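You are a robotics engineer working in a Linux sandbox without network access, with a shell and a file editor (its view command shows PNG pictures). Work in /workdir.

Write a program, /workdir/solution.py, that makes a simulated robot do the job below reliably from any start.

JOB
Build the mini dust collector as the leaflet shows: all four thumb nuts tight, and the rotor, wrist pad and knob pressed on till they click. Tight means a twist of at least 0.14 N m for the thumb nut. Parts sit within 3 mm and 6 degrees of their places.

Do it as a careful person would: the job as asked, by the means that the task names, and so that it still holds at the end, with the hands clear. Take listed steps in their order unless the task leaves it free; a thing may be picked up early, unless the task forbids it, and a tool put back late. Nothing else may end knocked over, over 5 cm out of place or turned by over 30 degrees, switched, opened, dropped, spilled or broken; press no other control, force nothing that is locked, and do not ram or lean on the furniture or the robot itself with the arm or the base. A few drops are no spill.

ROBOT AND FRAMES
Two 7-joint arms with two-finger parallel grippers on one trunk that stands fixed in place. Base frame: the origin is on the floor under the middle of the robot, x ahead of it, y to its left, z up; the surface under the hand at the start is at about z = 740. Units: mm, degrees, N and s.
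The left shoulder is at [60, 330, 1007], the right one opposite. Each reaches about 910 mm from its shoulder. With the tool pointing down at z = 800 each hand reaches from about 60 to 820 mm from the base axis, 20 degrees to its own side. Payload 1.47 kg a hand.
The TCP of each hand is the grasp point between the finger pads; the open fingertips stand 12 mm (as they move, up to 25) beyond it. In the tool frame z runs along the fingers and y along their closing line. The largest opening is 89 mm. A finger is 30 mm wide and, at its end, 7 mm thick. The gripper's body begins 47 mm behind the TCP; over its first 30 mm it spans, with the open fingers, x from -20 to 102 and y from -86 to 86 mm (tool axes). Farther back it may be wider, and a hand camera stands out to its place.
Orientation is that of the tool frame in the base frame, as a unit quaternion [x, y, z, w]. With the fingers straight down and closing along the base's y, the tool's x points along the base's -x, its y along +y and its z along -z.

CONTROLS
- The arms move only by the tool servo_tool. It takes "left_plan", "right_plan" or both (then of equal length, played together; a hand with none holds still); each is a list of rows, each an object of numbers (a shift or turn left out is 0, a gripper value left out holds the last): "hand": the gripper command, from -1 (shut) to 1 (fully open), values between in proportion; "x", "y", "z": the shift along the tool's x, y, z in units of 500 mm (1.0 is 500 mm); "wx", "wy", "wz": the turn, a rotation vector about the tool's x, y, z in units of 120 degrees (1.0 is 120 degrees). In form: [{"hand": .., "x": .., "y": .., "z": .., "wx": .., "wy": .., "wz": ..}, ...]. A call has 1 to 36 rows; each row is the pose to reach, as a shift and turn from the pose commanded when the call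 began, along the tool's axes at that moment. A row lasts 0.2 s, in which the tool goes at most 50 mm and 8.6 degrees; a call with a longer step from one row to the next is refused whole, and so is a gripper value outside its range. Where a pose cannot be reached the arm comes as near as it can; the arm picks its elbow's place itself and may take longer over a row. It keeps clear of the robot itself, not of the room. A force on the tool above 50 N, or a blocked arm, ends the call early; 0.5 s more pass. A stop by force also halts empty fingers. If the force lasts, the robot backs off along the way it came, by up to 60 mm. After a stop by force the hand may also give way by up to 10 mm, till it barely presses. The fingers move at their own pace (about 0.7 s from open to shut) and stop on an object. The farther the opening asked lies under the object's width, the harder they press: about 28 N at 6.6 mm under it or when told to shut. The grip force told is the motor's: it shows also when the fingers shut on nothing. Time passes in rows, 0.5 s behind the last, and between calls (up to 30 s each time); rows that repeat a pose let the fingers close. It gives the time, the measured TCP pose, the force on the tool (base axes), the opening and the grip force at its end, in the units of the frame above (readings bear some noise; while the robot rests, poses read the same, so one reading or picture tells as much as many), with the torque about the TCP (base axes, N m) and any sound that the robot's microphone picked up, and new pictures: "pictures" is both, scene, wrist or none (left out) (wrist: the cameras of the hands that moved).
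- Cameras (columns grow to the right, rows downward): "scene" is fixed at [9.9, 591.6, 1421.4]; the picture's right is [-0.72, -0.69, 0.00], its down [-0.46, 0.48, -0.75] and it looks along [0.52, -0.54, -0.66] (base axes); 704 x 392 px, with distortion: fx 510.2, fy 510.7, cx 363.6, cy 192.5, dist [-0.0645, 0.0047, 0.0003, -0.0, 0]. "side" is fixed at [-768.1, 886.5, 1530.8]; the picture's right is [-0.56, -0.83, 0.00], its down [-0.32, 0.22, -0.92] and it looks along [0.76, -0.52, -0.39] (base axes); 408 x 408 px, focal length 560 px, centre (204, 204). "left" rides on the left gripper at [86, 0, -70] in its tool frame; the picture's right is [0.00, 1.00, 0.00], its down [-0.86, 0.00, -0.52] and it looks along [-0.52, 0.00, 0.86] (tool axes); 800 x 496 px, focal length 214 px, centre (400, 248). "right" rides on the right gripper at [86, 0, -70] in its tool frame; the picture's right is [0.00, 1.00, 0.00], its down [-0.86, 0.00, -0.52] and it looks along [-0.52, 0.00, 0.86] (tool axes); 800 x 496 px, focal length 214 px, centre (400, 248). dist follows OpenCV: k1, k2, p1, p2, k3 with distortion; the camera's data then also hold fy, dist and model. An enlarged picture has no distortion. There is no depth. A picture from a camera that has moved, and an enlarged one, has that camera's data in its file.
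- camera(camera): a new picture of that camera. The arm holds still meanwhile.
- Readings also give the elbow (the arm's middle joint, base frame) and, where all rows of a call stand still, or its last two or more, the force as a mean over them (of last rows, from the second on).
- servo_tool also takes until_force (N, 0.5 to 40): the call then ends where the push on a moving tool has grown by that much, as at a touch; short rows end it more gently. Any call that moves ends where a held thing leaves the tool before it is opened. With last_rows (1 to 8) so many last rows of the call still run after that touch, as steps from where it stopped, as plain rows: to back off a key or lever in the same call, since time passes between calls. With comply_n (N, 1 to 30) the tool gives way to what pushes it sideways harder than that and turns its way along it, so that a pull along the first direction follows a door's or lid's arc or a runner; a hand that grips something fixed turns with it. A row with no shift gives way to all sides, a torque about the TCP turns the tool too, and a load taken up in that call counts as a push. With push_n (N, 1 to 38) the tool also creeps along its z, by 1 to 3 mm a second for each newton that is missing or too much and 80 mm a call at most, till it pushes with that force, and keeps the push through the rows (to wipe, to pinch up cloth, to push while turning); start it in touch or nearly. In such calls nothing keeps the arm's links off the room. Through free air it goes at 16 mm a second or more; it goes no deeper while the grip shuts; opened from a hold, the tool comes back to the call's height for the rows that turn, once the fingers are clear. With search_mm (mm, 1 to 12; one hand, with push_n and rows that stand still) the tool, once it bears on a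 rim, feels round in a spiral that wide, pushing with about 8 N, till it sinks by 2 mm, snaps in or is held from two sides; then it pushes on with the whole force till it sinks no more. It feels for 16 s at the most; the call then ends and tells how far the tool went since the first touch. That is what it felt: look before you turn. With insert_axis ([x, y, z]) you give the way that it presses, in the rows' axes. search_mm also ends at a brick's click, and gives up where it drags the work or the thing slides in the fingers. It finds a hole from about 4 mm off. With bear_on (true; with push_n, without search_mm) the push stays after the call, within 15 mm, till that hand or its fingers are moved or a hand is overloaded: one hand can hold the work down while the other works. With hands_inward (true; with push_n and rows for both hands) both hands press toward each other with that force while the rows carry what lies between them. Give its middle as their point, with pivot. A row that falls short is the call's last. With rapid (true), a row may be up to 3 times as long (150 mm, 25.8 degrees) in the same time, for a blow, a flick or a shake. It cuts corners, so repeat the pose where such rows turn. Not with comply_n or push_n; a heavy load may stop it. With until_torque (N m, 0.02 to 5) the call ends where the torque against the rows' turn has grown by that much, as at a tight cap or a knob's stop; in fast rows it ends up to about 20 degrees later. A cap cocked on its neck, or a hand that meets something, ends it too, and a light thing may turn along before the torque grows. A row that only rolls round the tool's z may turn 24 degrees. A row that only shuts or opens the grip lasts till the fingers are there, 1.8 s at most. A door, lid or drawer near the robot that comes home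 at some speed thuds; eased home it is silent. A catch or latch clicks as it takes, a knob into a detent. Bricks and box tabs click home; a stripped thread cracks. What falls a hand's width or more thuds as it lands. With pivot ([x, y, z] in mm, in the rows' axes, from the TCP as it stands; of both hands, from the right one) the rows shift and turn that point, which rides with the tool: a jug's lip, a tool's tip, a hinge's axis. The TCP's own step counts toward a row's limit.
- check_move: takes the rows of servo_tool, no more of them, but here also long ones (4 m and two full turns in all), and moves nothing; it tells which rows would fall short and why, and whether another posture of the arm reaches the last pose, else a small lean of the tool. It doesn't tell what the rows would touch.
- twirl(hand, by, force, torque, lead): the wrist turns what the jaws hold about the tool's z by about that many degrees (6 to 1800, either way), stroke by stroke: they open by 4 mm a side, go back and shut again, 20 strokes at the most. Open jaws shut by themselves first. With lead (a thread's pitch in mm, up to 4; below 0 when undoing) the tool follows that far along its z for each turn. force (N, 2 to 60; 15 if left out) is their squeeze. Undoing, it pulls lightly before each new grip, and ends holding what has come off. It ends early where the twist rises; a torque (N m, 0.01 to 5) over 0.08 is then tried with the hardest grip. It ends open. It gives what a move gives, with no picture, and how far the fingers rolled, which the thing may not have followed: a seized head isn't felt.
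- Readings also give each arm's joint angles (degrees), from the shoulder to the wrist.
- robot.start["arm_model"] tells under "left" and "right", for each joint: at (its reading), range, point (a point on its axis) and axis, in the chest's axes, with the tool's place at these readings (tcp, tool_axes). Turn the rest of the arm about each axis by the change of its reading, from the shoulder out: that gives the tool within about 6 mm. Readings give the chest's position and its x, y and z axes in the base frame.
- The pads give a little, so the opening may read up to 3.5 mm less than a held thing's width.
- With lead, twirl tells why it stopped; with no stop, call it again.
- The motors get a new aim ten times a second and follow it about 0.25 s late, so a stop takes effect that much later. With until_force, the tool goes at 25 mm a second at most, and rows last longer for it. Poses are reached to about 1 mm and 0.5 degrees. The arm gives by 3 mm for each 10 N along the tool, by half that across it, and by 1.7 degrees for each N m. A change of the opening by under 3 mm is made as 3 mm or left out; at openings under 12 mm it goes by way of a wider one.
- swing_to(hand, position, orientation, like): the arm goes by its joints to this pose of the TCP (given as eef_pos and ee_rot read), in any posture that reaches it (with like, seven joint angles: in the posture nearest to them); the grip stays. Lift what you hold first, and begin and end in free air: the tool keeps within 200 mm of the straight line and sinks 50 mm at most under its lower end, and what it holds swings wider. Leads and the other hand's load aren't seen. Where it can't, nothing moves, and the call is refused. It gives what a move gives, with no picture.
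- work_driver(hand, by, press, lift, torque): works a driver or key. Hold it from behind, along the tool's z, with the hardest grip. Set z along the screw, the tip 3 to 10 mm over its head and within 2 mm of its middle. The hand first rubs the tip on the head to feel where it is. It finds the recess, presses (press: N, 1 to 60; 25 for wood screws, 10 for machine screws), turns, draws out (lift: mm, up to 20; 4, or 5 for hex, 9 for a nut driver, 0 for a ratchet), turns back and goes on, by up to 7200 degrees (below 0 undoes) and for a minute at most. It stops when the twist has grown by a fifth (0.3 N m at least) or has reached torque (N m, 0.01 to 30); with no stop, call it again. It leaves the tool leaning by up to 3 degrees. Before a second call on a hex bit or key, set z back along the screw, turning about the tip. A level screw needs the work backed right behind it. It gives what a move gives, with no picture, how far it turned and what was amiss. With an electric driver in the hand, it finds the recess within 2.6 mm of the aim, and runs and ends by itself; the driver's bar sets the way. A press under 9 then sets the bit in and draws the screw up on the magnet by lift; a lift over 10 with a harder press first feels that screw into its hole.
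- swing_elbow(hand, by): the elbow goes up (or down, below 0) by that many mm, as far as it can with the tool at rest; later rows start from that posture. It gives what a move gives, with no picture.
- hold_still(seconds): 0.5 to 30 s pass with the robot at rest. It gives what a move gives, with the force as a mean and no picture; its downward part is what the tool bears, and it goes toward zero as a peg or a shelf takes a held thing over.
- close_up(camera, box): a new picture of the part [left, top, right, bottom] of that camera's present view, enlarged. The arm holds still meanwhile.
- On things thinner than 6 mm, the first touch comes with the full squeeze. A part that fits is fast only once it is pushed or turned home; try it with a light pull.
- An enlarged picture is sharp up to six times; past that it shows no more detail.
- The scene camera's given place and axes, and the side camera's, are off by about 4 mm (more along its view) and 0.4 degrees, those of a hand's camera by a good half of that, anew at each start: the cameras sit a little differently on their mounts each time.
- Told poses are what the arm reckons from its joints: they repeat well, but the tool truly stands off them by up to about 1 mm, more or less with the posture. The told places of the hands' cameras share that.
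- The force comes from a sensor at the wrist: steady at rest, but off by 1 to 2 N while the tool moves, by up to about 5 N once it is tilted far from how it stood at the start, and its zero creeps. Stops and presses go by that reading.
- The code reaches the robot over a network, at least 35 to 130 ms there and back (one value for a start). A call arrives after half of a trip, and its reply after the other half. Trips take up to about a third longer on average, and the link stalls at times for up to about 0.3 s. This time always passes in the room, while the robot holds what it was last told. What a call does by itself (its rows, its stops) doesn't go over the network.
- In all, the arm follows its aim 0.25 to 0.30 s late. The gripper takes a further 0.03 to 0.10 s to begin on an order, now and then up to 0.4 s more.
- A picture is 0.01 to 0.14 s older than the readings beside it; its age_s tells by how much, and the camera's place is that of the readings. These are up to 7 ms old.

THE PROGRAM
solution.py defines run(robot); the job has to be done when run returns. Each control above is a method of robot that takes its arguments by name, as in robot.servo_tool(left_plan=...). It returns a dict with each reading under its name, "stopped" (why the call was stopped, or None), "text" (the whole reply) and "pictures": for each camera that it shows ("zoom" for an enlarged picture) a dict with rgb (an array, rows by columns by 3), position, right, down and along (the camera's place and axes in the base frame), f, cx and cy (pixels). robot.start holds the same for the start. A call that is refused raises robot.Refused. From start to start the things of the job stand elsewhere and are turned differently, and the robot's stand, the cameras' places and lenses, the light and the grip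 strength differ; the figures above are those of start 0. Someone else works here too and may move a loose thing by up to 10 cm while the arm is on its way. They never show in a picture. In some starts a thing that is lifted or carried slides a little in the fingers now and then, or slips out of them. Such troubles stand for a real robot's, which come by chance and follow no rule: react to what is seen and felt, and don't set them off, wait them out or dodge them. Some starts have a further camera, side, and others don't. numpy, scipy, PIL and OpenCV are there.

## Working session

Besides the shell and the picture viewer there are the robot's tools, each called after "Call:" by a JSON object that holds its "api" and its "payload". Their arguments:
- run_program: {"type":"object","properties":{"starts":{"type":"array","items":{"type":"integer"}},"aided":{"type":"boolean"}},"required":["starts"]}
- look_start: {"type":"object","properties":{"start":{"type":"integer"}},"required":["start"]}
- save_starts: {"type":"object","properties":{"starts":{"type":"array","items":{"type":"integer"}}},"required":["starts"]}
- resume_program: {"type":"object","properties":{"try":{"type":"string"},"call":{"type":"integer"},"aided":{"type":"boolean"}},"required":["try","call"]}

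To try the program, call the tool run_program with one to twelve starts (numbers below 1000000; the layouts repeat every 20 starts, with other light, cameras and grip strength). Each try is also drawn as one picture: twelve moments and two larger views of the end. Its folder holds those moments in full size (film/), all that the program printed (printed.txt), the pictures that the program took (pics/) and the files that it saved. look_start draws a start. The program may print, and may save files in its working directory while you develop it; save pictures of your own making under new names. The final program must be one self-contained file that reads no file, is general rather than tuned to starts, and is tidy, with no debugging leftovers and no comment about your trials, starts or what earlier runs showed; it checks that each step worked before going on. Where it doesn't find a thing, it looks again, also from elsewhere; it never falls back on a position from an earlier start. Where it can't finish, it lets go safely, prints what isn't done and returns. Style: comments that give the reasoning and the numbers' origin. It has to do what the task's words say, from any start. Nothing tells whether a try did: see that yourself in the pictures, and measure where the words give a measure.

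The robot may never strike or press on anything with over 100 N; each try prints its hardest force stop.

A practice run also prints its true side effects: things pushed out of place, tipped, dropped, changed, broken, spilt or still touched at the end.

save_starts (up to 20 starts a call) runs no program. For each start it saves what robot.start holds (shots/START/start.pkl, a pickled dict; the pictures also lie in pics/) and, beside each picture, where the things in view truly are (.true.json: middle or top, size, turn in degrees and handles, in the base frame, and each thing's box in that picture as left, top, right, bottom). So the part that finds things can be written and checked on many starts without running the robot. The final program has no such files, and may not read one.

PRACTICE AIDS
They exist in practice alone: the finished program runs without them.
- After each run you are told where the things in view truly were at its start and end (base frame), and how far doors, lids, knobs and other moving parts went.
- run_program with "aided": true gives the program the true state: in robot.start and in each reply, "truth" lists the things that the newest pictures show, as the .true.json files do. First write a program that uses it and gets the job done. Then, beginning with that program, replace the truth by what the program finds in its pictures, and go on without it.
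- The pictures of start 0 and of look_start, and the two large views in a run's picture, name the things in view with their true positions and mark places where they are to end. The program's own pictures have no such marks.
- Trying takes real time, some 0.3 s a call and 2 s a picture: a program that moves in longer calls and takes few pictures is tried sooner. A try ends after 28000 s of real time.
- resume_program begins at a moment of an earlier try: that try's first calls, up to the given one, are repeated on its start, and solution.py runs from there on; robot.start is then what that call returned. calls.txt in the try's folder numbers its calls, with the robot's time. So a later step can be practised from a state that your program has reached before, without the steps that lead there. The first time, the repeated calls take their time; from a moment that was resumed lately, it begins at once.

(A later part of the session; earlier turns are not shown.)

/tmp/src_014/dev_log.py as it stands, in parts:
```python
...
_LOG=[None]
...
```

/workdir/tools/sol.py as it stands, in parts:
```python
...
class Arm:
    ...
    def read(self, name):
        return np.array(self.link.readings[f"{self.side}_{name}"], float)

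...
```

```bash
cd /workdir; cat src/dev_log.py; cat src/dev_drop.py; cat src/dev_trace.py; wc -l src/*
```

```text
# ================================================================ practice only
import pickle, time, traceback
np.set_printoptions(precision=2, suppress=True, linewidth=200)
NAME={'base':'collector base','cover':'collector cover','frame':'fan frame','grille':'grille','filter':'pleated filter','rotor':'fan rotor','knob':'speed knob','nut':'thumb nut','damper':'rubber damper','pad':'wrist pad'}
_LOG=[None]
def say(*a):
    if _LOG[0] is None: _LOG[0]=open('log.txt','w')
    print(*a,file=_LOG[0],flush=True)
class Spy:
    def __init__(s,robot):
        s._r=robot; s.start=robot.start; s._f=open('calls.pkl','wb'); s._n=0; s._keep('start',{},robot.start); s.truth=robot.start.get('truth')
    def _keep(s,name,kw,r):
        if isinstance(r,dict):
            r=dict(r); r['pictures']={c:{k:v for k,v in p.items() if k!='rgb'}|{'sum':int(np.asarray(p['rgb']).sum(dtype=np.int64))} for c,p in r.get('pictures',{}).items()}
        pickle.dump((name,kw,r),s._f); s._f.flush()
    def __getattr__(s,name):
        f=getattr(s._r,name)
        if name=='Refused': return f
        def g(**kw):
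            s._n+=1
            try: r=f(**kw)
            except s._r.Refused as e:
                s._keep(name,kw,str(e)); say(f'#{s._n}',name,'REFUSED',e); raise
            s._keep(name,kw,r)
            if r.get('truth'): s.truth=r['truth']
            h=kw.get('hand') or ('left' if 'left_plan' in kw else 'right' if 'right_plan' in kw else None)
            if name=='hold_still': h=getattr(s,'_h','left')
            if h and name!='check_move':
                s.__dict__['_h']=h
                extra=[l for l in r['text'].split('\n') if l and not l.startswith(('left_','right_','time_s','chest','left joints','right joints','stopped'))]
                rows=kw.get(h+'_plan',[{}]); R=np.eye(4);R[:3,:3]=Rotation.from_quat(r[h+'_ee_rot']).as_matrix()
                say(f'#{s._n} {r["time_s"]}s {h[0]}',name if name!='servo_tool' else f'n{len(rows)}'+(f' g{(rows[-1]["hand"]+1)*44.4:.0f}' if 'hand' in rows[-1] else ''),
                    *[f'{k}={v}' for k,v in kw.items() if not k.endswith('_plan') and k!='hand'],'p',r[h+'_eef_pos'],f'y{yaw_of(R):.1f} t{180-tilt_of(R):.1f} q{r[h+"_joint angles"][6]:.0f}','F',r[h+'_contact_force'],'T',r[h+'_ft_torque'],'gap',r[h+'_finger_gap'],r[h+'_grip_force'],*(['STOP',r['stopped'].split('; the commanded')[0].replace('stopped in ','').replace('the force on the tool changed by as much as was asked','touch')] if r['stopped'] else []),*extra)
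            else: say(f'#{s._n}',name,*kw.values() if name!='check_move' else [r['text']])
            return r
        return g
    _h='left'
def true_poses(truth):
    T={}
    for k,n in NAME.items():
        T[k]=[shift(*t['centre'][:2],t['foot_top_z'][0])@turn(z=t['yaw']) for t in truth if t['name']==n and not t['tilt']]
    return T
_main=globals().get('run')
def run(robot):
    t0=time.time()
    try: (globals().get('explore') or _main)(Spy(robot))
    except Exception: say(traceback.format_exc()); print(traceback.format_exc()[-600:])
    say('real time',round(time.time()-t0),'cpu',round(time.process_time()))
def _drops():
    """practice only: let go of parts on their way, to try the recovery"""
    g=globals(); rng=np.random.default_rng(); st=dict(n={},armed=None,lost=None,fails=0)
    LIMIT=dict(damper=2,frame=1,nut=3,rotor=2,cover=1,filter=2,grille=2,knob=2,pad=2)
    f0=Arm.follow
    def follow(self,poses,gap=None):
        if st['armed'] and self.load and len(poses)>5:
            k=st['armed']; st['armed']=None; st['n'][k]=st['n'].get(k,0)+1; st['lost']=k; st['fails']=-1
            i=int(len(poses)*rng.random()**.6); i=max(1,min(i,len(poses)-2)); w=min(self.gap+30,WIDEST)
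            if i>3: f0(self,poses[:i-2])
            rows=poses[max(i-2,0) if i>3 else 0:i+2]; plan=[]
            for j,p in enumerate(rows):
                c=inv(self.aim)@p; plan.append(dict(zip(("x","y","z","wx","wy","wz"),np.concatenate([c[:3,3]/500,rotvec(c)/120]).tolist())))
                if j>=len(rows)-2: plan[-1]['hand']=float(2*w/WIDEST-1)
            self.link.call('servo_tool',**{self.side+'_plan':plan}); self.aim=self.pose
            say('DROP',k,i,len(poses),apply(poses[i-1]@self.hold,self.load.shape.middle).round())
            raise Trouble('dropped for practice')
        return f0(self,poses,gap)
    Arm.follow=follow
    s0=Builder.set_in
    def set_in(self,arm,step,seat):
        if st['n'].get(step.kind,0)<LIMIT[step.kind] and rng.random()<(.35 if step.kind in('damper','nut') else .7): st['armed']=step.kind
        try: return s0(self,arm,step,seat)
        finally: st['armed']=None
    Builder.set_in=set_in
    t0=Looker.take_stock
    def take_stock(self,lost=None):
        t0(self,lost); k=st['lost']; st['lost']=None; R=self.link.robot
        if k and R.truth:
            R.camera(camera='scene'); T=[t for t in R.truth if t['name']==NAME[k]]
            say('TRUE',k,*[f"{t['centre']} y{t['yaw']} t{t['tilt']} {t['foot_top_z']}" for t in T])
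            if len(T)==1 and (T[0]['tilt']>8 or T[0]['foot_top_z'][0]>748):
                th=Thing(k,shift(*T[0]['centre'])@shift(*-SHAPES[k].middle)); keep=self.scene.things
                self.scene.things=[t for t in keep if t.kind!=k]+[Thing(k,raised(th.pose,T[0]['foot_top_z'][1]-T[0]['centre'][2]-SHAPES[k].middle[2]))]
                try: self.pair(th); say('PAIR',k,R._n)
                except Trouble: pass
                pickle.dump(([(t.kind,t.pose,t.built_in) for t in keep],np.packbits(self.scene.mats),np.packbits(self.scene.bare),[a.height_error for a in sorted(self.arms,key=lambda a:a.side)],T[0]),open(f'scene{R._n}.pkl','wb'))
                self.scene.things=keep
    Looker.take_stock=take_stock
    fit0=Builder.fit
    def fit(self,step,attempt,clicks):
        if attempt==0: st['fails']=0
        try: return fit0(self,step,attempt,clicks)
        except Trouble:
            st['fails']+=1
            if st['fails']<3: raise
            say('SKIP',step.name); _print('SKIP',step.name); self.free_hands()
            if step.kind in('frame','cover'): raise RuntimeError('stop')
    Builder.fit=fit
    g['_print']=print; g['print']=say
_drops()
def _trace():
    g=globals(); short=lambda P:f"{P[:3,3].round(2)} y{yaw_of(P):.1f} t{tilt_of(P):.1f}"
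    kind_of={id(s):k for k,s in SHAPES.items()}; quiet=[0]
    f0=g['fit_pose']
    def fit(shape,pose,views,slack,reach=2.0,axes=np.eye(4)):
        P,s=f0(shape,pose,views,slack,reach,axes)
        if not quiet[0] and id(shape) in kind_of:
            d=(apply(P,shape.middle)-apply(pose,shape.middle))@axes[:3,:3]
            say('   fit',kind_of[id(shape)],short(P),'d',d.round(2),(rotvec(P@inv(pose))@axes[:3,:3]).round(1),f's{s:.2f} n{sum(len(v.edges(shape,P)[0]) for v in views)}','R'+str(rotvec(P).round(1)))
        return P,s
    g['fit_pose']=fit
    def hush(f,after=None):
        def w(*a,**k):
            quiet[0]+=1
            try: r=f(*a,**k)
            finally: quiet[0]-=1
            if after: after(a,r)
            return r
        return w
    g['locate']=hush(g['locate'],lambda a,r:say('   locate',a[0],short(r[0]),f'moved {norm((r[0]-a[1])[:3,3]):.1f} s{r[1]:.2f}','R'+str(rotvec(r[0]).round(1))))
    Survey.find=hush(Survey.find,lambda a,r:say('   find',a[1],*[t.middle.round() for t in r]))
    def name(x):
        if isinstance(x,Pick): return f'{x.thing.kind} {x.arm.side} cost{x.cost:.1f} p{x.grasp.pitch:.0f} o{x.grasp.offset} open{x.opening:.0f} {short(x.tool)}'
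        return x.side if isinstance(x,Arm) else x.name if isinstance(x,Step) else x.kind if isinstance(x,Thing) else ''
    def wrap_(cls,n):
        f=getattr(cls,n)
        def w(self,*a):
            say('>>',n,*[name(x) for x in a],f'cpu{time.process_time():.0f}')
            try: r=f(self,*a)
            except Trouble as e:
                if not getattr(e,'said',0): e.said=1; say('!! TROUBLE',n,e)
                raise
            if n in('inspect','twist'): say('<<',n,round(r,3))
            if n=='gauge_height': say('CORR',self.active.side,-self.active.height_error)
            if n=='measure_hold': say('<< hold',a[0].load.kind,a[0].hold[:3,3].round(2),rotvec(inv(self.last_pick.grasp.tool)@inv(a[0].hold)).round(1),'foot on work',apply(inv(self.scene.work.pose)@a[0].pose@a[0].hold,(0,0,0)).round(2))
            return r
        setattr(cls,n,w)
    for n in('take_stock','scan','scan_work','inspect'): wrap_(Looker,n)
    for n in('take_hold','measure_hold','put_down','pull_base','gauge_height','set_in','tighten','twist','press','fit','free_hands'): wrap_(Builder,n)
_trace()
    24 src/00_head.py
    75 src/10_geom.py
   202 src/20_shapes.py
   207 src/30_vision.py
   205 src/40_arm.py
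    88 src/50_scene.py
   217 src/55_find.py
    84 src/60_motion.py
   291 src/70_plan.py
   501 src/80_build.py
    51 src/dev_drop.py
    50 src/dev_log.py
    40 src/dev_trace.py
    43 src/ex1.py
    59 src/ex2.py
    87 src/ex3.py
    22 src/ex4.py
     6 src/ex5.py
    56 src/ex_lib.py
  2308 total
```

```bash
cd /workdir; python - <<'E'
import re
p='src/dev_log.py'; s=open(p).read()
s=s.replace("import pickle, time, traceback","import pickle, time, traceback, builtins")
s=s.replace("    print(*a,file=_LOG[0],flush=True)","    builtins.print(*a,file=_LOG[0],flush=True)")
s=s.replace("print(traceback.format_exc()[-600:])","builtins.print(traceback.format_exc()[-300:])")
open(p,'w').write(s)
E
cat src/00_head.py src/10_geom.py src/20_shapes.py src/30_vision.py
```

```text
"""Build the mini dust collector in the order of its leaflet.

The leaflet's steps: 1 base, 2 four dampers on the studs, 3 fan frame, 4 four thumb nuts,
5 rotor, 6 cover (its deck over the power block), 7 filter, 8 grille (both with their
middle bar along the box), 9 knob and wrist pad.

Everything is found with the hand cameras. Colour tells roughly where a part lies; its pose
comes from fitting the edges of its measured shape to enlarged pictures. A part is measured
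again in the fingers, set in by feel, and then checked in its place.

Units are mm, degrees, N and N m. A pose is a 4 x 4 matrix.
"""
import itertools
from functools import cached_property, lru_cache

import cv2
import numpy as np
from scipy.spatial import ConvexHull
from scipy.spatial.transform import Rotation


class Trouble(Exception):
    """An attempt did not work; it may be tried again."""


# ---------------------------------------------------------------- geometry

inv = np.linalg.inv
norm = np.linalg.norm


def shift(x=0.0, y=0.0, z=0.0):
    pose = np.eye(4)
    pose[:3, 3] = x, y, z
    return pose


def turn(x=0.0, y=0.0, z=0.0):
    """The turn by a rotation vector."""
    pose = np.eye(4)
    pose[:3, :3] = cv2.Rodrigues(np.radians([x, y, z]))[0]
    return pose


def apply(pose, points):
    return np.asarray(points, float) @ pose[:3, :3].T + pose[:3, 3]


def unit(vectors):
    return vectors / np.maximum(norm(vectors, axis=-1, keepdims=True), 1e-9)


def wrap(angle):
    return (angle + 180) % 360 - 180


def bearing(vector):
    return np.degrees(np.arctan2(vector[1], vector[0]))


def rotvec(pose):
    return Rotation.from_matrix(pose[:3, :3]).as_rotvec(degrees=True)


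def yaw_of(pose):
    """The turn about the vertical, read off the y axis (a hand's closing line)."""
    return wrap(bearing(pose[:3, 1]) - 90)


def tilt_of(pose):
    return np.degrees(np.arccos(np.clip(pose[2, 2], -1, 1)))


def apart(first, second):
    """How far two poses differ, in mm or degrees, whichever is more."""
    return max(norm((first - second)[:3, 3]), norm(rotvec(inv(first) @ second)))


def raised(pose, by):
    return shift(z=by) @ pose


def level(pose):
    return shift(*pose[:3, 3]) @ turn(z=yaw_of(pose))


def about(point, motion):
    return shift(*point) @ motion @ shift(*-np.asarray(point))


def grid(*axes):
    return np.stack(np.meshgrid(*axes, indexing="ij"), -1).reshape(-1, len(axes))


def steps(limit, step):
    """Values from -limit to limit, zero among them."""
    count = int(limit / step + 1e-6)
    return np.arange(-count, count + 1) * step


# ---------------------------------------------------------------- shapes

class Body:
    """A convex body: the hull of some points, grown by the radius of its rounded edges."""

    def __init__(self, points, rounding=0.0):
        self.points = np.asarray(points, float)
        self.rounding = rounding
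        self.planes = np.unique(ConvexHull(self.points).equations.round(6), axis=0)
        self.middle = self.points.mean(0)
        self.radius = norm(self.points - self.middle, axis=1).max() + rounding

    def heights(self, points):
        """How far the points lie outside each face."""
        return points @ self.planes[:, :3].T + self.planes[:, 3] - self.rounding

    def hides(self, eye, points, margin):
        """Which lines of sight from the eye to the points pass through the grown body."""
        start = self.heights(eye) - margin
        change = self.heights(points) - margin - start
        cross = -start / np.where(np.abs(change) < 1e-9, 1e-9, change)
        falling = change <= -1e-9
        enter = np.where(falling, cross, 0).max(1)
        leave = np.where(falling, 1, cross).min(1)
        return enter < leave

    def surface(self, spacing=6.0):
        """Points spread over the body's surface."""
        low, high = self.points.min(0) - self.rounding, self.points.max(0) + self.rounding
        points = grid(*[np.linspace(a, b, int((b - a) / spacing) + 2) for a, b in zip(low, high)])
        height = self.heights(points).max(1)
        return np.vstack([self.points, points[(height < 0.1) & (height > -0.7 * spacing)]])

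    def outline(self, eye, spacing):
        """Edge samples round the body as the eye sees it."""
        along = unit(self.middle - eye)
        across = unit(np.cross(along, np.eye(3)[np.abs(along).argmin()]))
        seen = (self.points - eye) @ np.column_stack([across, np.cross(along, across), along])
        corners = self.points[ConvexHull(seen[:, :2] / seen[:, 2:]).vertices]
        edges = chain(np.vstack([corners, corners[:1]]), spacing)
        edges[:, :3] += self.rounding * unit(np.cross(edges[:, 3:], edges[:, :3] - eye))
        return edges


def chain(corners, spacing):
    """Edge samples (a point and a direction in each row) along a line of corners."""
    corners = np.asarray(corners, float)
    sides = np.diff(corners, axis=0)
    ends = np.concatenate([[0], np.cumsum(norm(sides, axis=1))])
    count = max(3, int(ends[-1] / spacing))
    at = (np.arange(count) + 0.5) * ends[-1] / count
    side = np.searchsorted(ends, at) - 1
    way = unit(sides[side])
    return np.hstack([corners[side] + way * (at - ends[side])[:, None], way])


def circle(radius, z, x=0.0, y=0.0, count=48):
    angle = np.linspace(0, 2 * np.pi, count + 1)
    return np.column_stack([x + radius * np.cos(angle), y + radius * np.sin(angle),
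                            np.full(count + 1, z)])


def ring(radius, z, x=0.0, y=0.0):
    return chain(circle(radius, z, x, y, 96), max(0.9, radius / 8))


def rectangle(xs, ys, z):
    return chain([(xs[i], ys[j], z) for i, j in ((0, 0), (1, 0), (1, 1), (0, 1), (0, 0))], 4)


def box(xs, ys, zs, rounding=0.0):
    return Body(grid(*[(min(v) + rounding, max(v) - rounding) for v in (xs, ys, zs)]), rounding)


def drum(radius, zs, x=0.0, y=0.0, rounding=0.0):
    ends = (zs[0] + rounding, zs[1] - rounding)
    return Body(np.vstack([circle(radius - rounding, z, x, y)[1:] for z in ends]), rounding)


class Shape:
    """What the cameras see of a thing and what a hand must keep clear of.

    bodies are solid and show their outline; fillers are solid only; skins show an outline
    only; marks are edge samples that lie on the surface.
    """

    def __init__(self, bodies=(), marks=(), fillers=(), skins=()):
        self.solids = [*bodies, *fillers]
        self.outlined = [*bodies, *skins]
        self.marks = list(marks)
        every = [*self.solids, *skins]
        low = np.min([b.points.min(0) - b.rounding for b in every], axis=0)
        high = np.max([b.points.max(0) + b.rounding for b in every], axis=0)
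        self.corners = grid(*zip(low, high))
        self.middle = (low + high) / 2
        self.size = high - low
        self.radius = max(norm((b.points - self.middle)[:, :2], axis=1).max() + b.rounding
                          for b in every)

    @cached_property
    def surface(self):
        return np.vstack([body.surface() for body in self.solids])

    def hides(self, eye, points, margin):
        hidden = np.zeros(len(points), bool)
        for body in self.solids:
            # The faces of a rounded body meet in corners that the body itself lacks.
            hidden |= body.hides(eye, points, margin - 0.45 * body.rounding)
        return hidden

    def edges(self, eye):
        edges = np.vstack([b.outline(eye, np.clip(b.radius / 14, 0.9, 4)) for b in self.outlined]
                          + self.marks)
        return edges[~self.hides(eye, edges[:, :3], -0.15)]


# The parts' sizes are measured from calibrated pictures. Each part's origin is the middle of
# its foot; y runs along the box, from the power block or deck toward the fan.
BOTH = np.array([-1, 1])
FAN_Y = 22.0
HOLES = grid(41.25 * BOTH, 41.25 * BOTH)
STUDS = HOLES + [0, FAN_Y]
STUD_TOP = 54.0
MAT_HEIGHT = 6.0

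PLATE = box(70 * BOTH, 92.5 * BOTH, (0, 8))
POWER_BLOCK = box(33 * BOTH, (-75.3, -42.3), (8, 22.3), 0.8)
LIPS = ([box((60 * s, 66.6 * s), 79 * BOTH, (8, 16)) for s in BOTH]
        + [box(57 * BOTH, (82.6 * s, 89.1 * s), (8, 16)) for s in BOTH])
STUD_BODIES = [Body(np.vstack([circle(r, z, x, y, 24)[1:]
                               for r, z in ((2.95, 12), (2.95, 52), (2.2, STUD_TOP))]))
               for x, y in STUDS]
COVER_WALLS = ([box((57 * s, 70 * s), 92.5 * BOTH, (0, 71)) for s in BOTH]
               + [box(70 * BOTH, ys, (0, 71)) for ys in ((-92.5, -35), (79, 92.5))])
FRAME_WALLS = [Body(apply(turn(z=angle), grid(xs, ys, (0, 20))))
               for start, xs, ys in ((0, (43.2, 49), (-49, 49)), (45, (43.2, 56), (-13, 13)))
               for angle in range(start, 360, 90)]
FILTER_WALLS = [Body(apply(turn(z=angle), grid((52, 56), (-56, 56), (0, 13))))
                for angle in range(0, 360, 90)]
SLAT_EDGES = grid(29 * BOTH, np.arange(-46.5, 47, 3), [3], [1], [0], [0])

SHAPES = {
    "base": Shape([PLATE, POWER_BLOCK, *STUD_BODIES], [ring(7.1, 12, x, y) for x, y in STUDS],
                  LIPS),
    "damper": Shape([drum(8, (0, 12), rounding=0.7)], [ring(3.5, 0), ring(3.5, 12)]),
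    "frame": Shape(marks=[ring(43.1, 20), ring(10.6, 16), *[ring(3.75, 20, x, y) for x, y in HOLES]],
                   fillers=[*FRAME_WALLS, drum(12, (0, 16), rounding=1.5)],
                   skins=[box(49 * BOTH, 49 * BOTH, (0, 20), 0.5)]),
    "nut": Shape([drum(10.92, (3.7, 16), rounding=1), drum(6.75, (0, 4.5), rounding=0.5)],
                 [ring(3.1, 0), ring(3.1, 16), ring(10.57, 16)]),
    "rotor": Shape([drum(17.08, (13, 28), rounding=1)], [ring(9, 28)], [drum(40, (0, 15))]),
    "cover": Shape(marks=[rectangle(57 * BOTH, FAN_Y + 57 * BOTH, 71)],
                   fillers=[*COVER_WALLS, box((-43, 7), (-68, -60), (71, 78)),
                            drum(3, (71, 80), 48, -64)],
                   skins=[box(70 * BOTH, 92.5 * BOTH, (0, 71))]),
    "filter": Shape(marks=[rectangle((6 * s, 52 * s), 52 * BOTH, 13) for s in BOTH],
                    fillers=[*FILTER_WALLS, box(6 * BOTH, 56 * BOTH, (0, 13)),
                             box(56 * BOTH, 56 * BOTH, (0, 3))],
                    skins=[box(56 * BOTH, 56 * BOTH, (0, 13), 0.3)]),
    "grille": Shape([box(56 * BOTH, 56 * BOTH, (0, 3)), box(6 * BOTH, 14 * BOTH, (2, 16), 1)],
                    [rectangle((7.1 * s, 51 * s), 51 * BOTH, 3) for s in BOTH] + [SLAT_EDGES]),
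    "knob": Shape([drum(12.2, (0, 16), rounding=1.5)], [ring(8.4, 16), ring(3.3, 0)]),
    "pad": Shape([box(42 * BOTH, 15 * BOTH, (0, 16.3), 3.75)]),
    # An A3 sheet that leans back by 30 degrees on a flat foot; y points to its back.
    "leaflet": Shape(fillers=[Body([(x, b, z) for x in (-210, 210) for b in (y, y + 15)
                                    for z in (0, 1 + 1.73 * b)]) for y in range(0, 150, 15)],
                     skins=[Body([(x, y, z) for x in (-211, 211)
                                  for y, z in ((-3, 0), (0, 2), (150, 260), (153, 260))])]),
}


def fingertip(gap):
    """How far the fingertips stand beyond the TCP: they swing on links 55 mm long."""
    return np.sqrt(55 ** 2 - (gap / 2 - 8.94) ** 2) - 30.4


@lru_cache(maxsize=None)
def hand_shape(gap):
    """The gripper at an opening, in the tool frame, as measured with the hand cameras."""
    y, z = gap / 2, fingertip(gap)
    solids = [box((-24, 24.6), 58 * BOTH, (-80, -47.2))]
    lines = [[(24.67, -14, -47.08), (24.67, 14, -47.08)]]
    for s in BOTH:
        link = [(y + 4, z - 44), (y + 19, z - 44), (y + 34, z - 66), (y + 4, z - 66)]
        solids += [box(15.8 * BOTH, (s * y, s * (y + 6.9)), (z - 48, z), 1.5),
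                   box(8 * BOTH, (s * (y + 7), s * (y + 13.9)), (z - 48, z - 10)),
                   Body([(x, s * a, b) for x in (-14, 14) for a, b in link]),
                   box(8 * BOTH, (s * 20, s * min(88, y + 60)), (-80, z - 64))]
        edges = [[(16.1, 6.95, -6), (16.1, 6.95, -17)], [(14.9, 2.9, -0.96), (14.9, 5.6, -0.96)],
                 [(8.1, 13.93, -16), (8.1, 13.93, -26)], [(10, 0.03, -1.12), (-10, 0.03, -1.12)],
                 [(-14.44, 0.03, -7), (-14.44, 0.03, -37)]]
        if gap < 50:
            edges.append([(8.37, 20.5, -46.96), (8.37, 26.5, -52.96)])
        lines += list((np.array(edges) + [0, y, z]) * [1, s, 1])
    return Shape(marks=[chain(line, 1) for line in lines], fillers=solids)



# What lies behind the gripper: its housing, the camera and the wrist.
WRIST = Shape(fillers=[box(38 * BOTH, 62 * BOTH, (-150, -80)), drum(50, (-300, -150)),
                       box((30, 116), 26 * BOTH, (-125, -60))])

# ---------------------------------------------------------------- pictures and edge fitting

# A hand camera's told place and axes (right, down, along) in the tool frame.
TOLD_MOUNT = shift(85.65, 0, -70.7) @ turn(y=-31.2) @ turn(z=90)
PICTURE_SIZE = np.array([800, 496])
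FOCAL_LENGTH = 213.7


def sample(image, pixels):
    flat = pixels.reshape(-1, pixels.shape[-2], 2).astype(np.float32)
    values = cv2.remap(image, flat, None, cv2.INTER_LINEAR, borderMode=cv2.BORDER_REPLICATE)
    return values.reshape(pixels.shape[:-1] + image.shape[2:])


class View:
    """A hand camera's picture, with the tool's pose and what may hide things in it."""

    def __init__(self, picture, tcp, mount, gap):
        axes = np.column_stack([picture[k] for k in ("right", "down", "along")])
        self.tool = shift(*tcp)
        self.tool[:3, :3] = Rotation.from_matrix(axes).as_matrix() @ TOLD_MOUNT[:3, :3].T
        self.pose = self.tool @ mount
        self.gap = gap
        self.focal = picture["f"]
        self.centre = np.array([picture["cx"], picture["cy"]]) - 0.5
        self.rgb = np.asarray(picture["rgb"])
        self.blockers = [(hand_shape(round(gap)), self.tool)]
        self.blurred = {}

    def tones(self, blur):
        """Brightness and two colour differences, which count double: shadows change them less."""
        if blur not in self.blurred:
            mix = np.float32([[0.3, 0.5, 0.2], [2, -2, 0], [1, 1, -2]])
            self.blurred[blur] = cv2.GaussianBlur(np.float32(self.rgb) @ mix.T, (0, 0), blur)
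        return self.blurred[blur]

    def project(self, points):
        seen = apply(inv(self.pose), points)
        return self.centre + self.focal * seen[..., :2] / np.maximum(seen[..., 2:], 1)

    def rays(self, pixels):
        flat = (np.asarray(pixels) - self.centre) / self.focal
        return np.concatenate([flat, np.ones_like(flat[..., :1])], -1) @ self.pose[:3, :3].T

    def scale(self, point):
        """Pixels per mm at a point."""
        return self.focal / max(apply(inv(self.pose), point)[2], 30)

    def mind(self, things, point, radius):
        """Note which of the things may hide something within a radius of a point."""
        sight = unit(point - self.pose[:3, 3])
        self.blockers[1:] = [(thing.shape, thing.pose) for thing in things
                             if norm(np.cross(thing.middle - point, sight))
                             < radius + norm(thing.shape.size) / 2]

    def uncovered(self, placed_shapes):
        """1 for the pixels that none of the shapes cover, else 0."""
        mask = np.ones(self.rgb.shape[:2], np.float32)
        for shape, pose in placed_shapes:
            for body in (*shape.solids, *shape.outlined):
                pixels = np.clip(self.project(apply(pose, body.points)), -9999, 9999)
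                cv2.fillConvexPoly(mask, cv2.convexHull(np.int32(pixels.round())), 0)
        return cv2.erode(mask, np.ones((7, 7)))

    def mapped(self, image, height):
        """An image as it falls on a level plane, in every second cell of the map."""
        lens = np.array([[self.focal, 0, self.centre[0]], [0, self.focal, self.centre[1]], [0, 0, 1]])
        plane = np.array([[0, 2, MAP_CORNER[0]], [2, 0, MAP_CORNER[1]], [0, 0, height], [0, 0, 1]])
        return cv2.warpPerspective(np.float32(image), lens @ inv(self.pose)[:3] @ plane,
                                   tuple(MAP_SIZE[::-1] // 2), flags=cv2.INTER_LINEAR | cv2.WARP_INVERSE_MAP)

    @cached_property
    def nearness(self):
        """A weight for these cells: 1 straight under the camera, less where it looks aslant."""
        x, y = (MAP_CORNER[i] + np.arange(0, MAP_SIZE[i], 2) - self.pose[i, 3] for i in (0, 1))
        return np.float32(1 + np.add.outer(x * x, y * y) / (self.pose[2, 3] - TABLE) ** 2) ** -1.5

    def shows(self, points):
        pixels = self.project(points)
        shown = ((pixels > 4) & (pixels < np.array(self.rgb.shape[1::-1]) - 5)).all(1)
        for shape, pose in self.blockers:
            back = inv(pose)
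            shown &= ~shape.hides(apply(back, self.pose[:3, 3]), apply(back, points), 0.3)
        return shown

    def edges(self, shape, pose):
        """The visible edge points of a shape, and the edges' normals in the picture."""
        edges = shape.edges(apply(inv(pose), self.pose[:3, 3]))
        edges = edges[self.shows(apply(pose, edges[:, :3]))]
        points = apply(pose, edges[:, :3])
        way = self.project(points + 0.01 * edges[:, 3:] @ pose[:3, :3].T) - self.project(points)
        return points, unit(way)[:, ::-1] * [1, -1]

    def nearest_edges(self, pixels, normals, reach):
        """How far along each normal the picture has its edge (NaN where it has none)."""
        offsets = steps(reach + 1.5, 0.5)
        line = pixels[:, None] + normals[:, None] * offsets[:, None]
        aside = normals[:, None, ::-1] * [1, -1]
        profile = sum(sample(self.tones(0.9), line + k * aside) for k in (-2, 0, 2)) / 3
        slope = norm(profile[:, 2:] - profile[:, :-2], axis=2)
        before, here, after = slope[:, :-2], slope[:, 1:-1], slope[:, 2:]
        offsets = offsets[2:-2]
        # Grain alone makes slopes of up to about 2.5 grey levels a pixel.
        merit = (here >= before) * (here > after) * (here > 2.5) * np.sqrt(here)
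        merit = merit * np.exp(-(offsets / reach) ** 2)
        best = np.arange(len(pixels)), merit.argmax(1)
        bend = np.minimum(before[best] - 2 * here[best] + after[best], -1e-6)
        found = offsets[best[1]] + 0.25 * (before[best] - after[best]) / bend
        return np.where(merit[best] > 0, found, np.nan)


def edge_scores(shape, pose, views, moves, step):
    """How well the shape's edges meet the pictures' edges after each of the shifts."""
    total, count = np.zeros(len(moves)), 0
    for view in views:
        points, normals = view.edges(shape, pose)
        if len(points) < 5:
            continue
        thin = slice(None, None, 1 + len(points) // 150)
        points, normals = points[thin], normals[thin]
        blur = float(np.clip(np.round(0.45 * step * view.scale(points.mean(0))), 1, 6))
        pixels = view.project(points + moves[:, None])
        tones = view.tones(blur)
        across, along = (norm(sample(tones, pixels + blur * way) - sample(tones, pixels - blur * way),
                              axis=2) for way in (normals, normals[:, ::-1] * [1, -1]))
        # Saturating, so that many true edges outweigh a few strong wrong ones.
        total += (across / (across + 2 * along + 12)).sum(1)
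        count += len(points)
    return total / max(count, 1)


def search_pose(shape, pose, views, moves, step, yaws=(0,)):
    """The best of the given shifts and turns about the vertical, and its score."""
    best = (-1.0, pose)
    for yaw in yaws:
        turned = about(apply(pose, shape.middle), turn(z=yaw)) @ pose
        scores = edge_scores(shape, turned, views, moves, step)
        if scores.max() > best[0]:
            best = (scores.max(), shift(*moves[scores.argmax()]) @ turned)
    return best


def fit_pose(shape, pose, views, slack, reach=2.0, axes=np.eye(4)):
    """Draw a shape's edges onto the pictures' edges, from within reach (mm) of them.

    slack tells how far the pose may be off: three shifts and three turns along the axes.
    Returns the pose and the share of its edge samples that the pictures bear out.
    """
    start, middle = pose, apply(pose, shape.middle)
    ways = np.kron(np.eye(2), axes[:3, :3])
    stiffness = ways / np.asarray(slack, float) ** 2 @ ways.T
    change, share = np.zeros(6), 0.0
    for part in (1, 0.7, 0.45, 0.3, 0.2, 0.1):
        slopes, misses, widths = [], [], []
        for view in views:
            points, normals = view.edges(shape, pose)
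            if len(points) < 5:
                continue
            pixels = view.project(points)
            width = max(2.5, part * reach * view.scale(points.mean(0)))
            by_shift = np.column_stack([((view.project(points + 0.01 * axis) - pixels)
                                         * normals).sum(1) / 0.01 for axis in np.eye(3)])
            by_turn = np.radians(np.cross(points - middle - change[:3], by_shift))
            slopes.append(np.hstack([by_shift, by_turn]))
            misses.append(view.nearest_edges(pixels, normals, width))
            widths.append(np.full(len(points), width))
        if not slopes:
            return start, 0.0
        miss = np.concatenate(misses)
        found = np.isfinite(miss)
        slope, miss, width = np.vstack(slopes)[found], miss[found], np.concatenate(widths)[found]
        step = np.zeros(6)
        for narrowing in (1, 0.6, 0.4, 0.3):
            weight = 1 / (1 + ((miss - slope @ step) / (narrowing * width)) ** 2) ** 2
            # Neighbouring samples err alike, so each counts as good to only 2 pixels.
            weighted = slope.T * weight / 2 ** 2
            step = np.linalg.solve(weighted @ slope + stiffness, weighted @ miss - stiffness @ change)
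        change += step
        pose = about(middle, shift(*change[:3]) @ turn(*change[3:])) @ start
        # The told camera places scatter by about 0.2 mm.
        allowed = 0.6 + 0.25 * norm(slope[:, :3], axis=1)
        share = (np.abs(miss - slope @ step) < allowed).sum() / len(found)
    return pose, share


class FingerView(View):
    """A picture of the hand's own fingers, in the tool frame."""

    def __init__(self, picture, gap):
        super().__init__(picture, (0, 0, 0), TOLD_MOUNT, gap)
        self.pose = TOLD_MOUNT
        self.marks = np.vstack(hand_shape(gap).marks)

    def edges(self, shape, pose):
        points = apply(pose, self.marks[:, :3])
        way = self.project(points + 0.01 * self.marks[:, 3:]) - self.project(points)
        return points, unit(way)[:, ::-1] * [1, -1]


def mount_from_fingers(views):
    """Where the camera truly sits on the hand; it is some mm off its told place."""
    shape = hand_shape(0)
    _, pose = search_pose(shape, np.eye(4), views, grid(steps(10, 1), steps(6, 1), steps(12, 1)), 1)
    pose, share = fit_pose(shape, pose, views, [3, 3, 3, 0.25, 0.25, 0.25], 1.5)
    return inv(pose) @ TOLD_MOUNT, share
```

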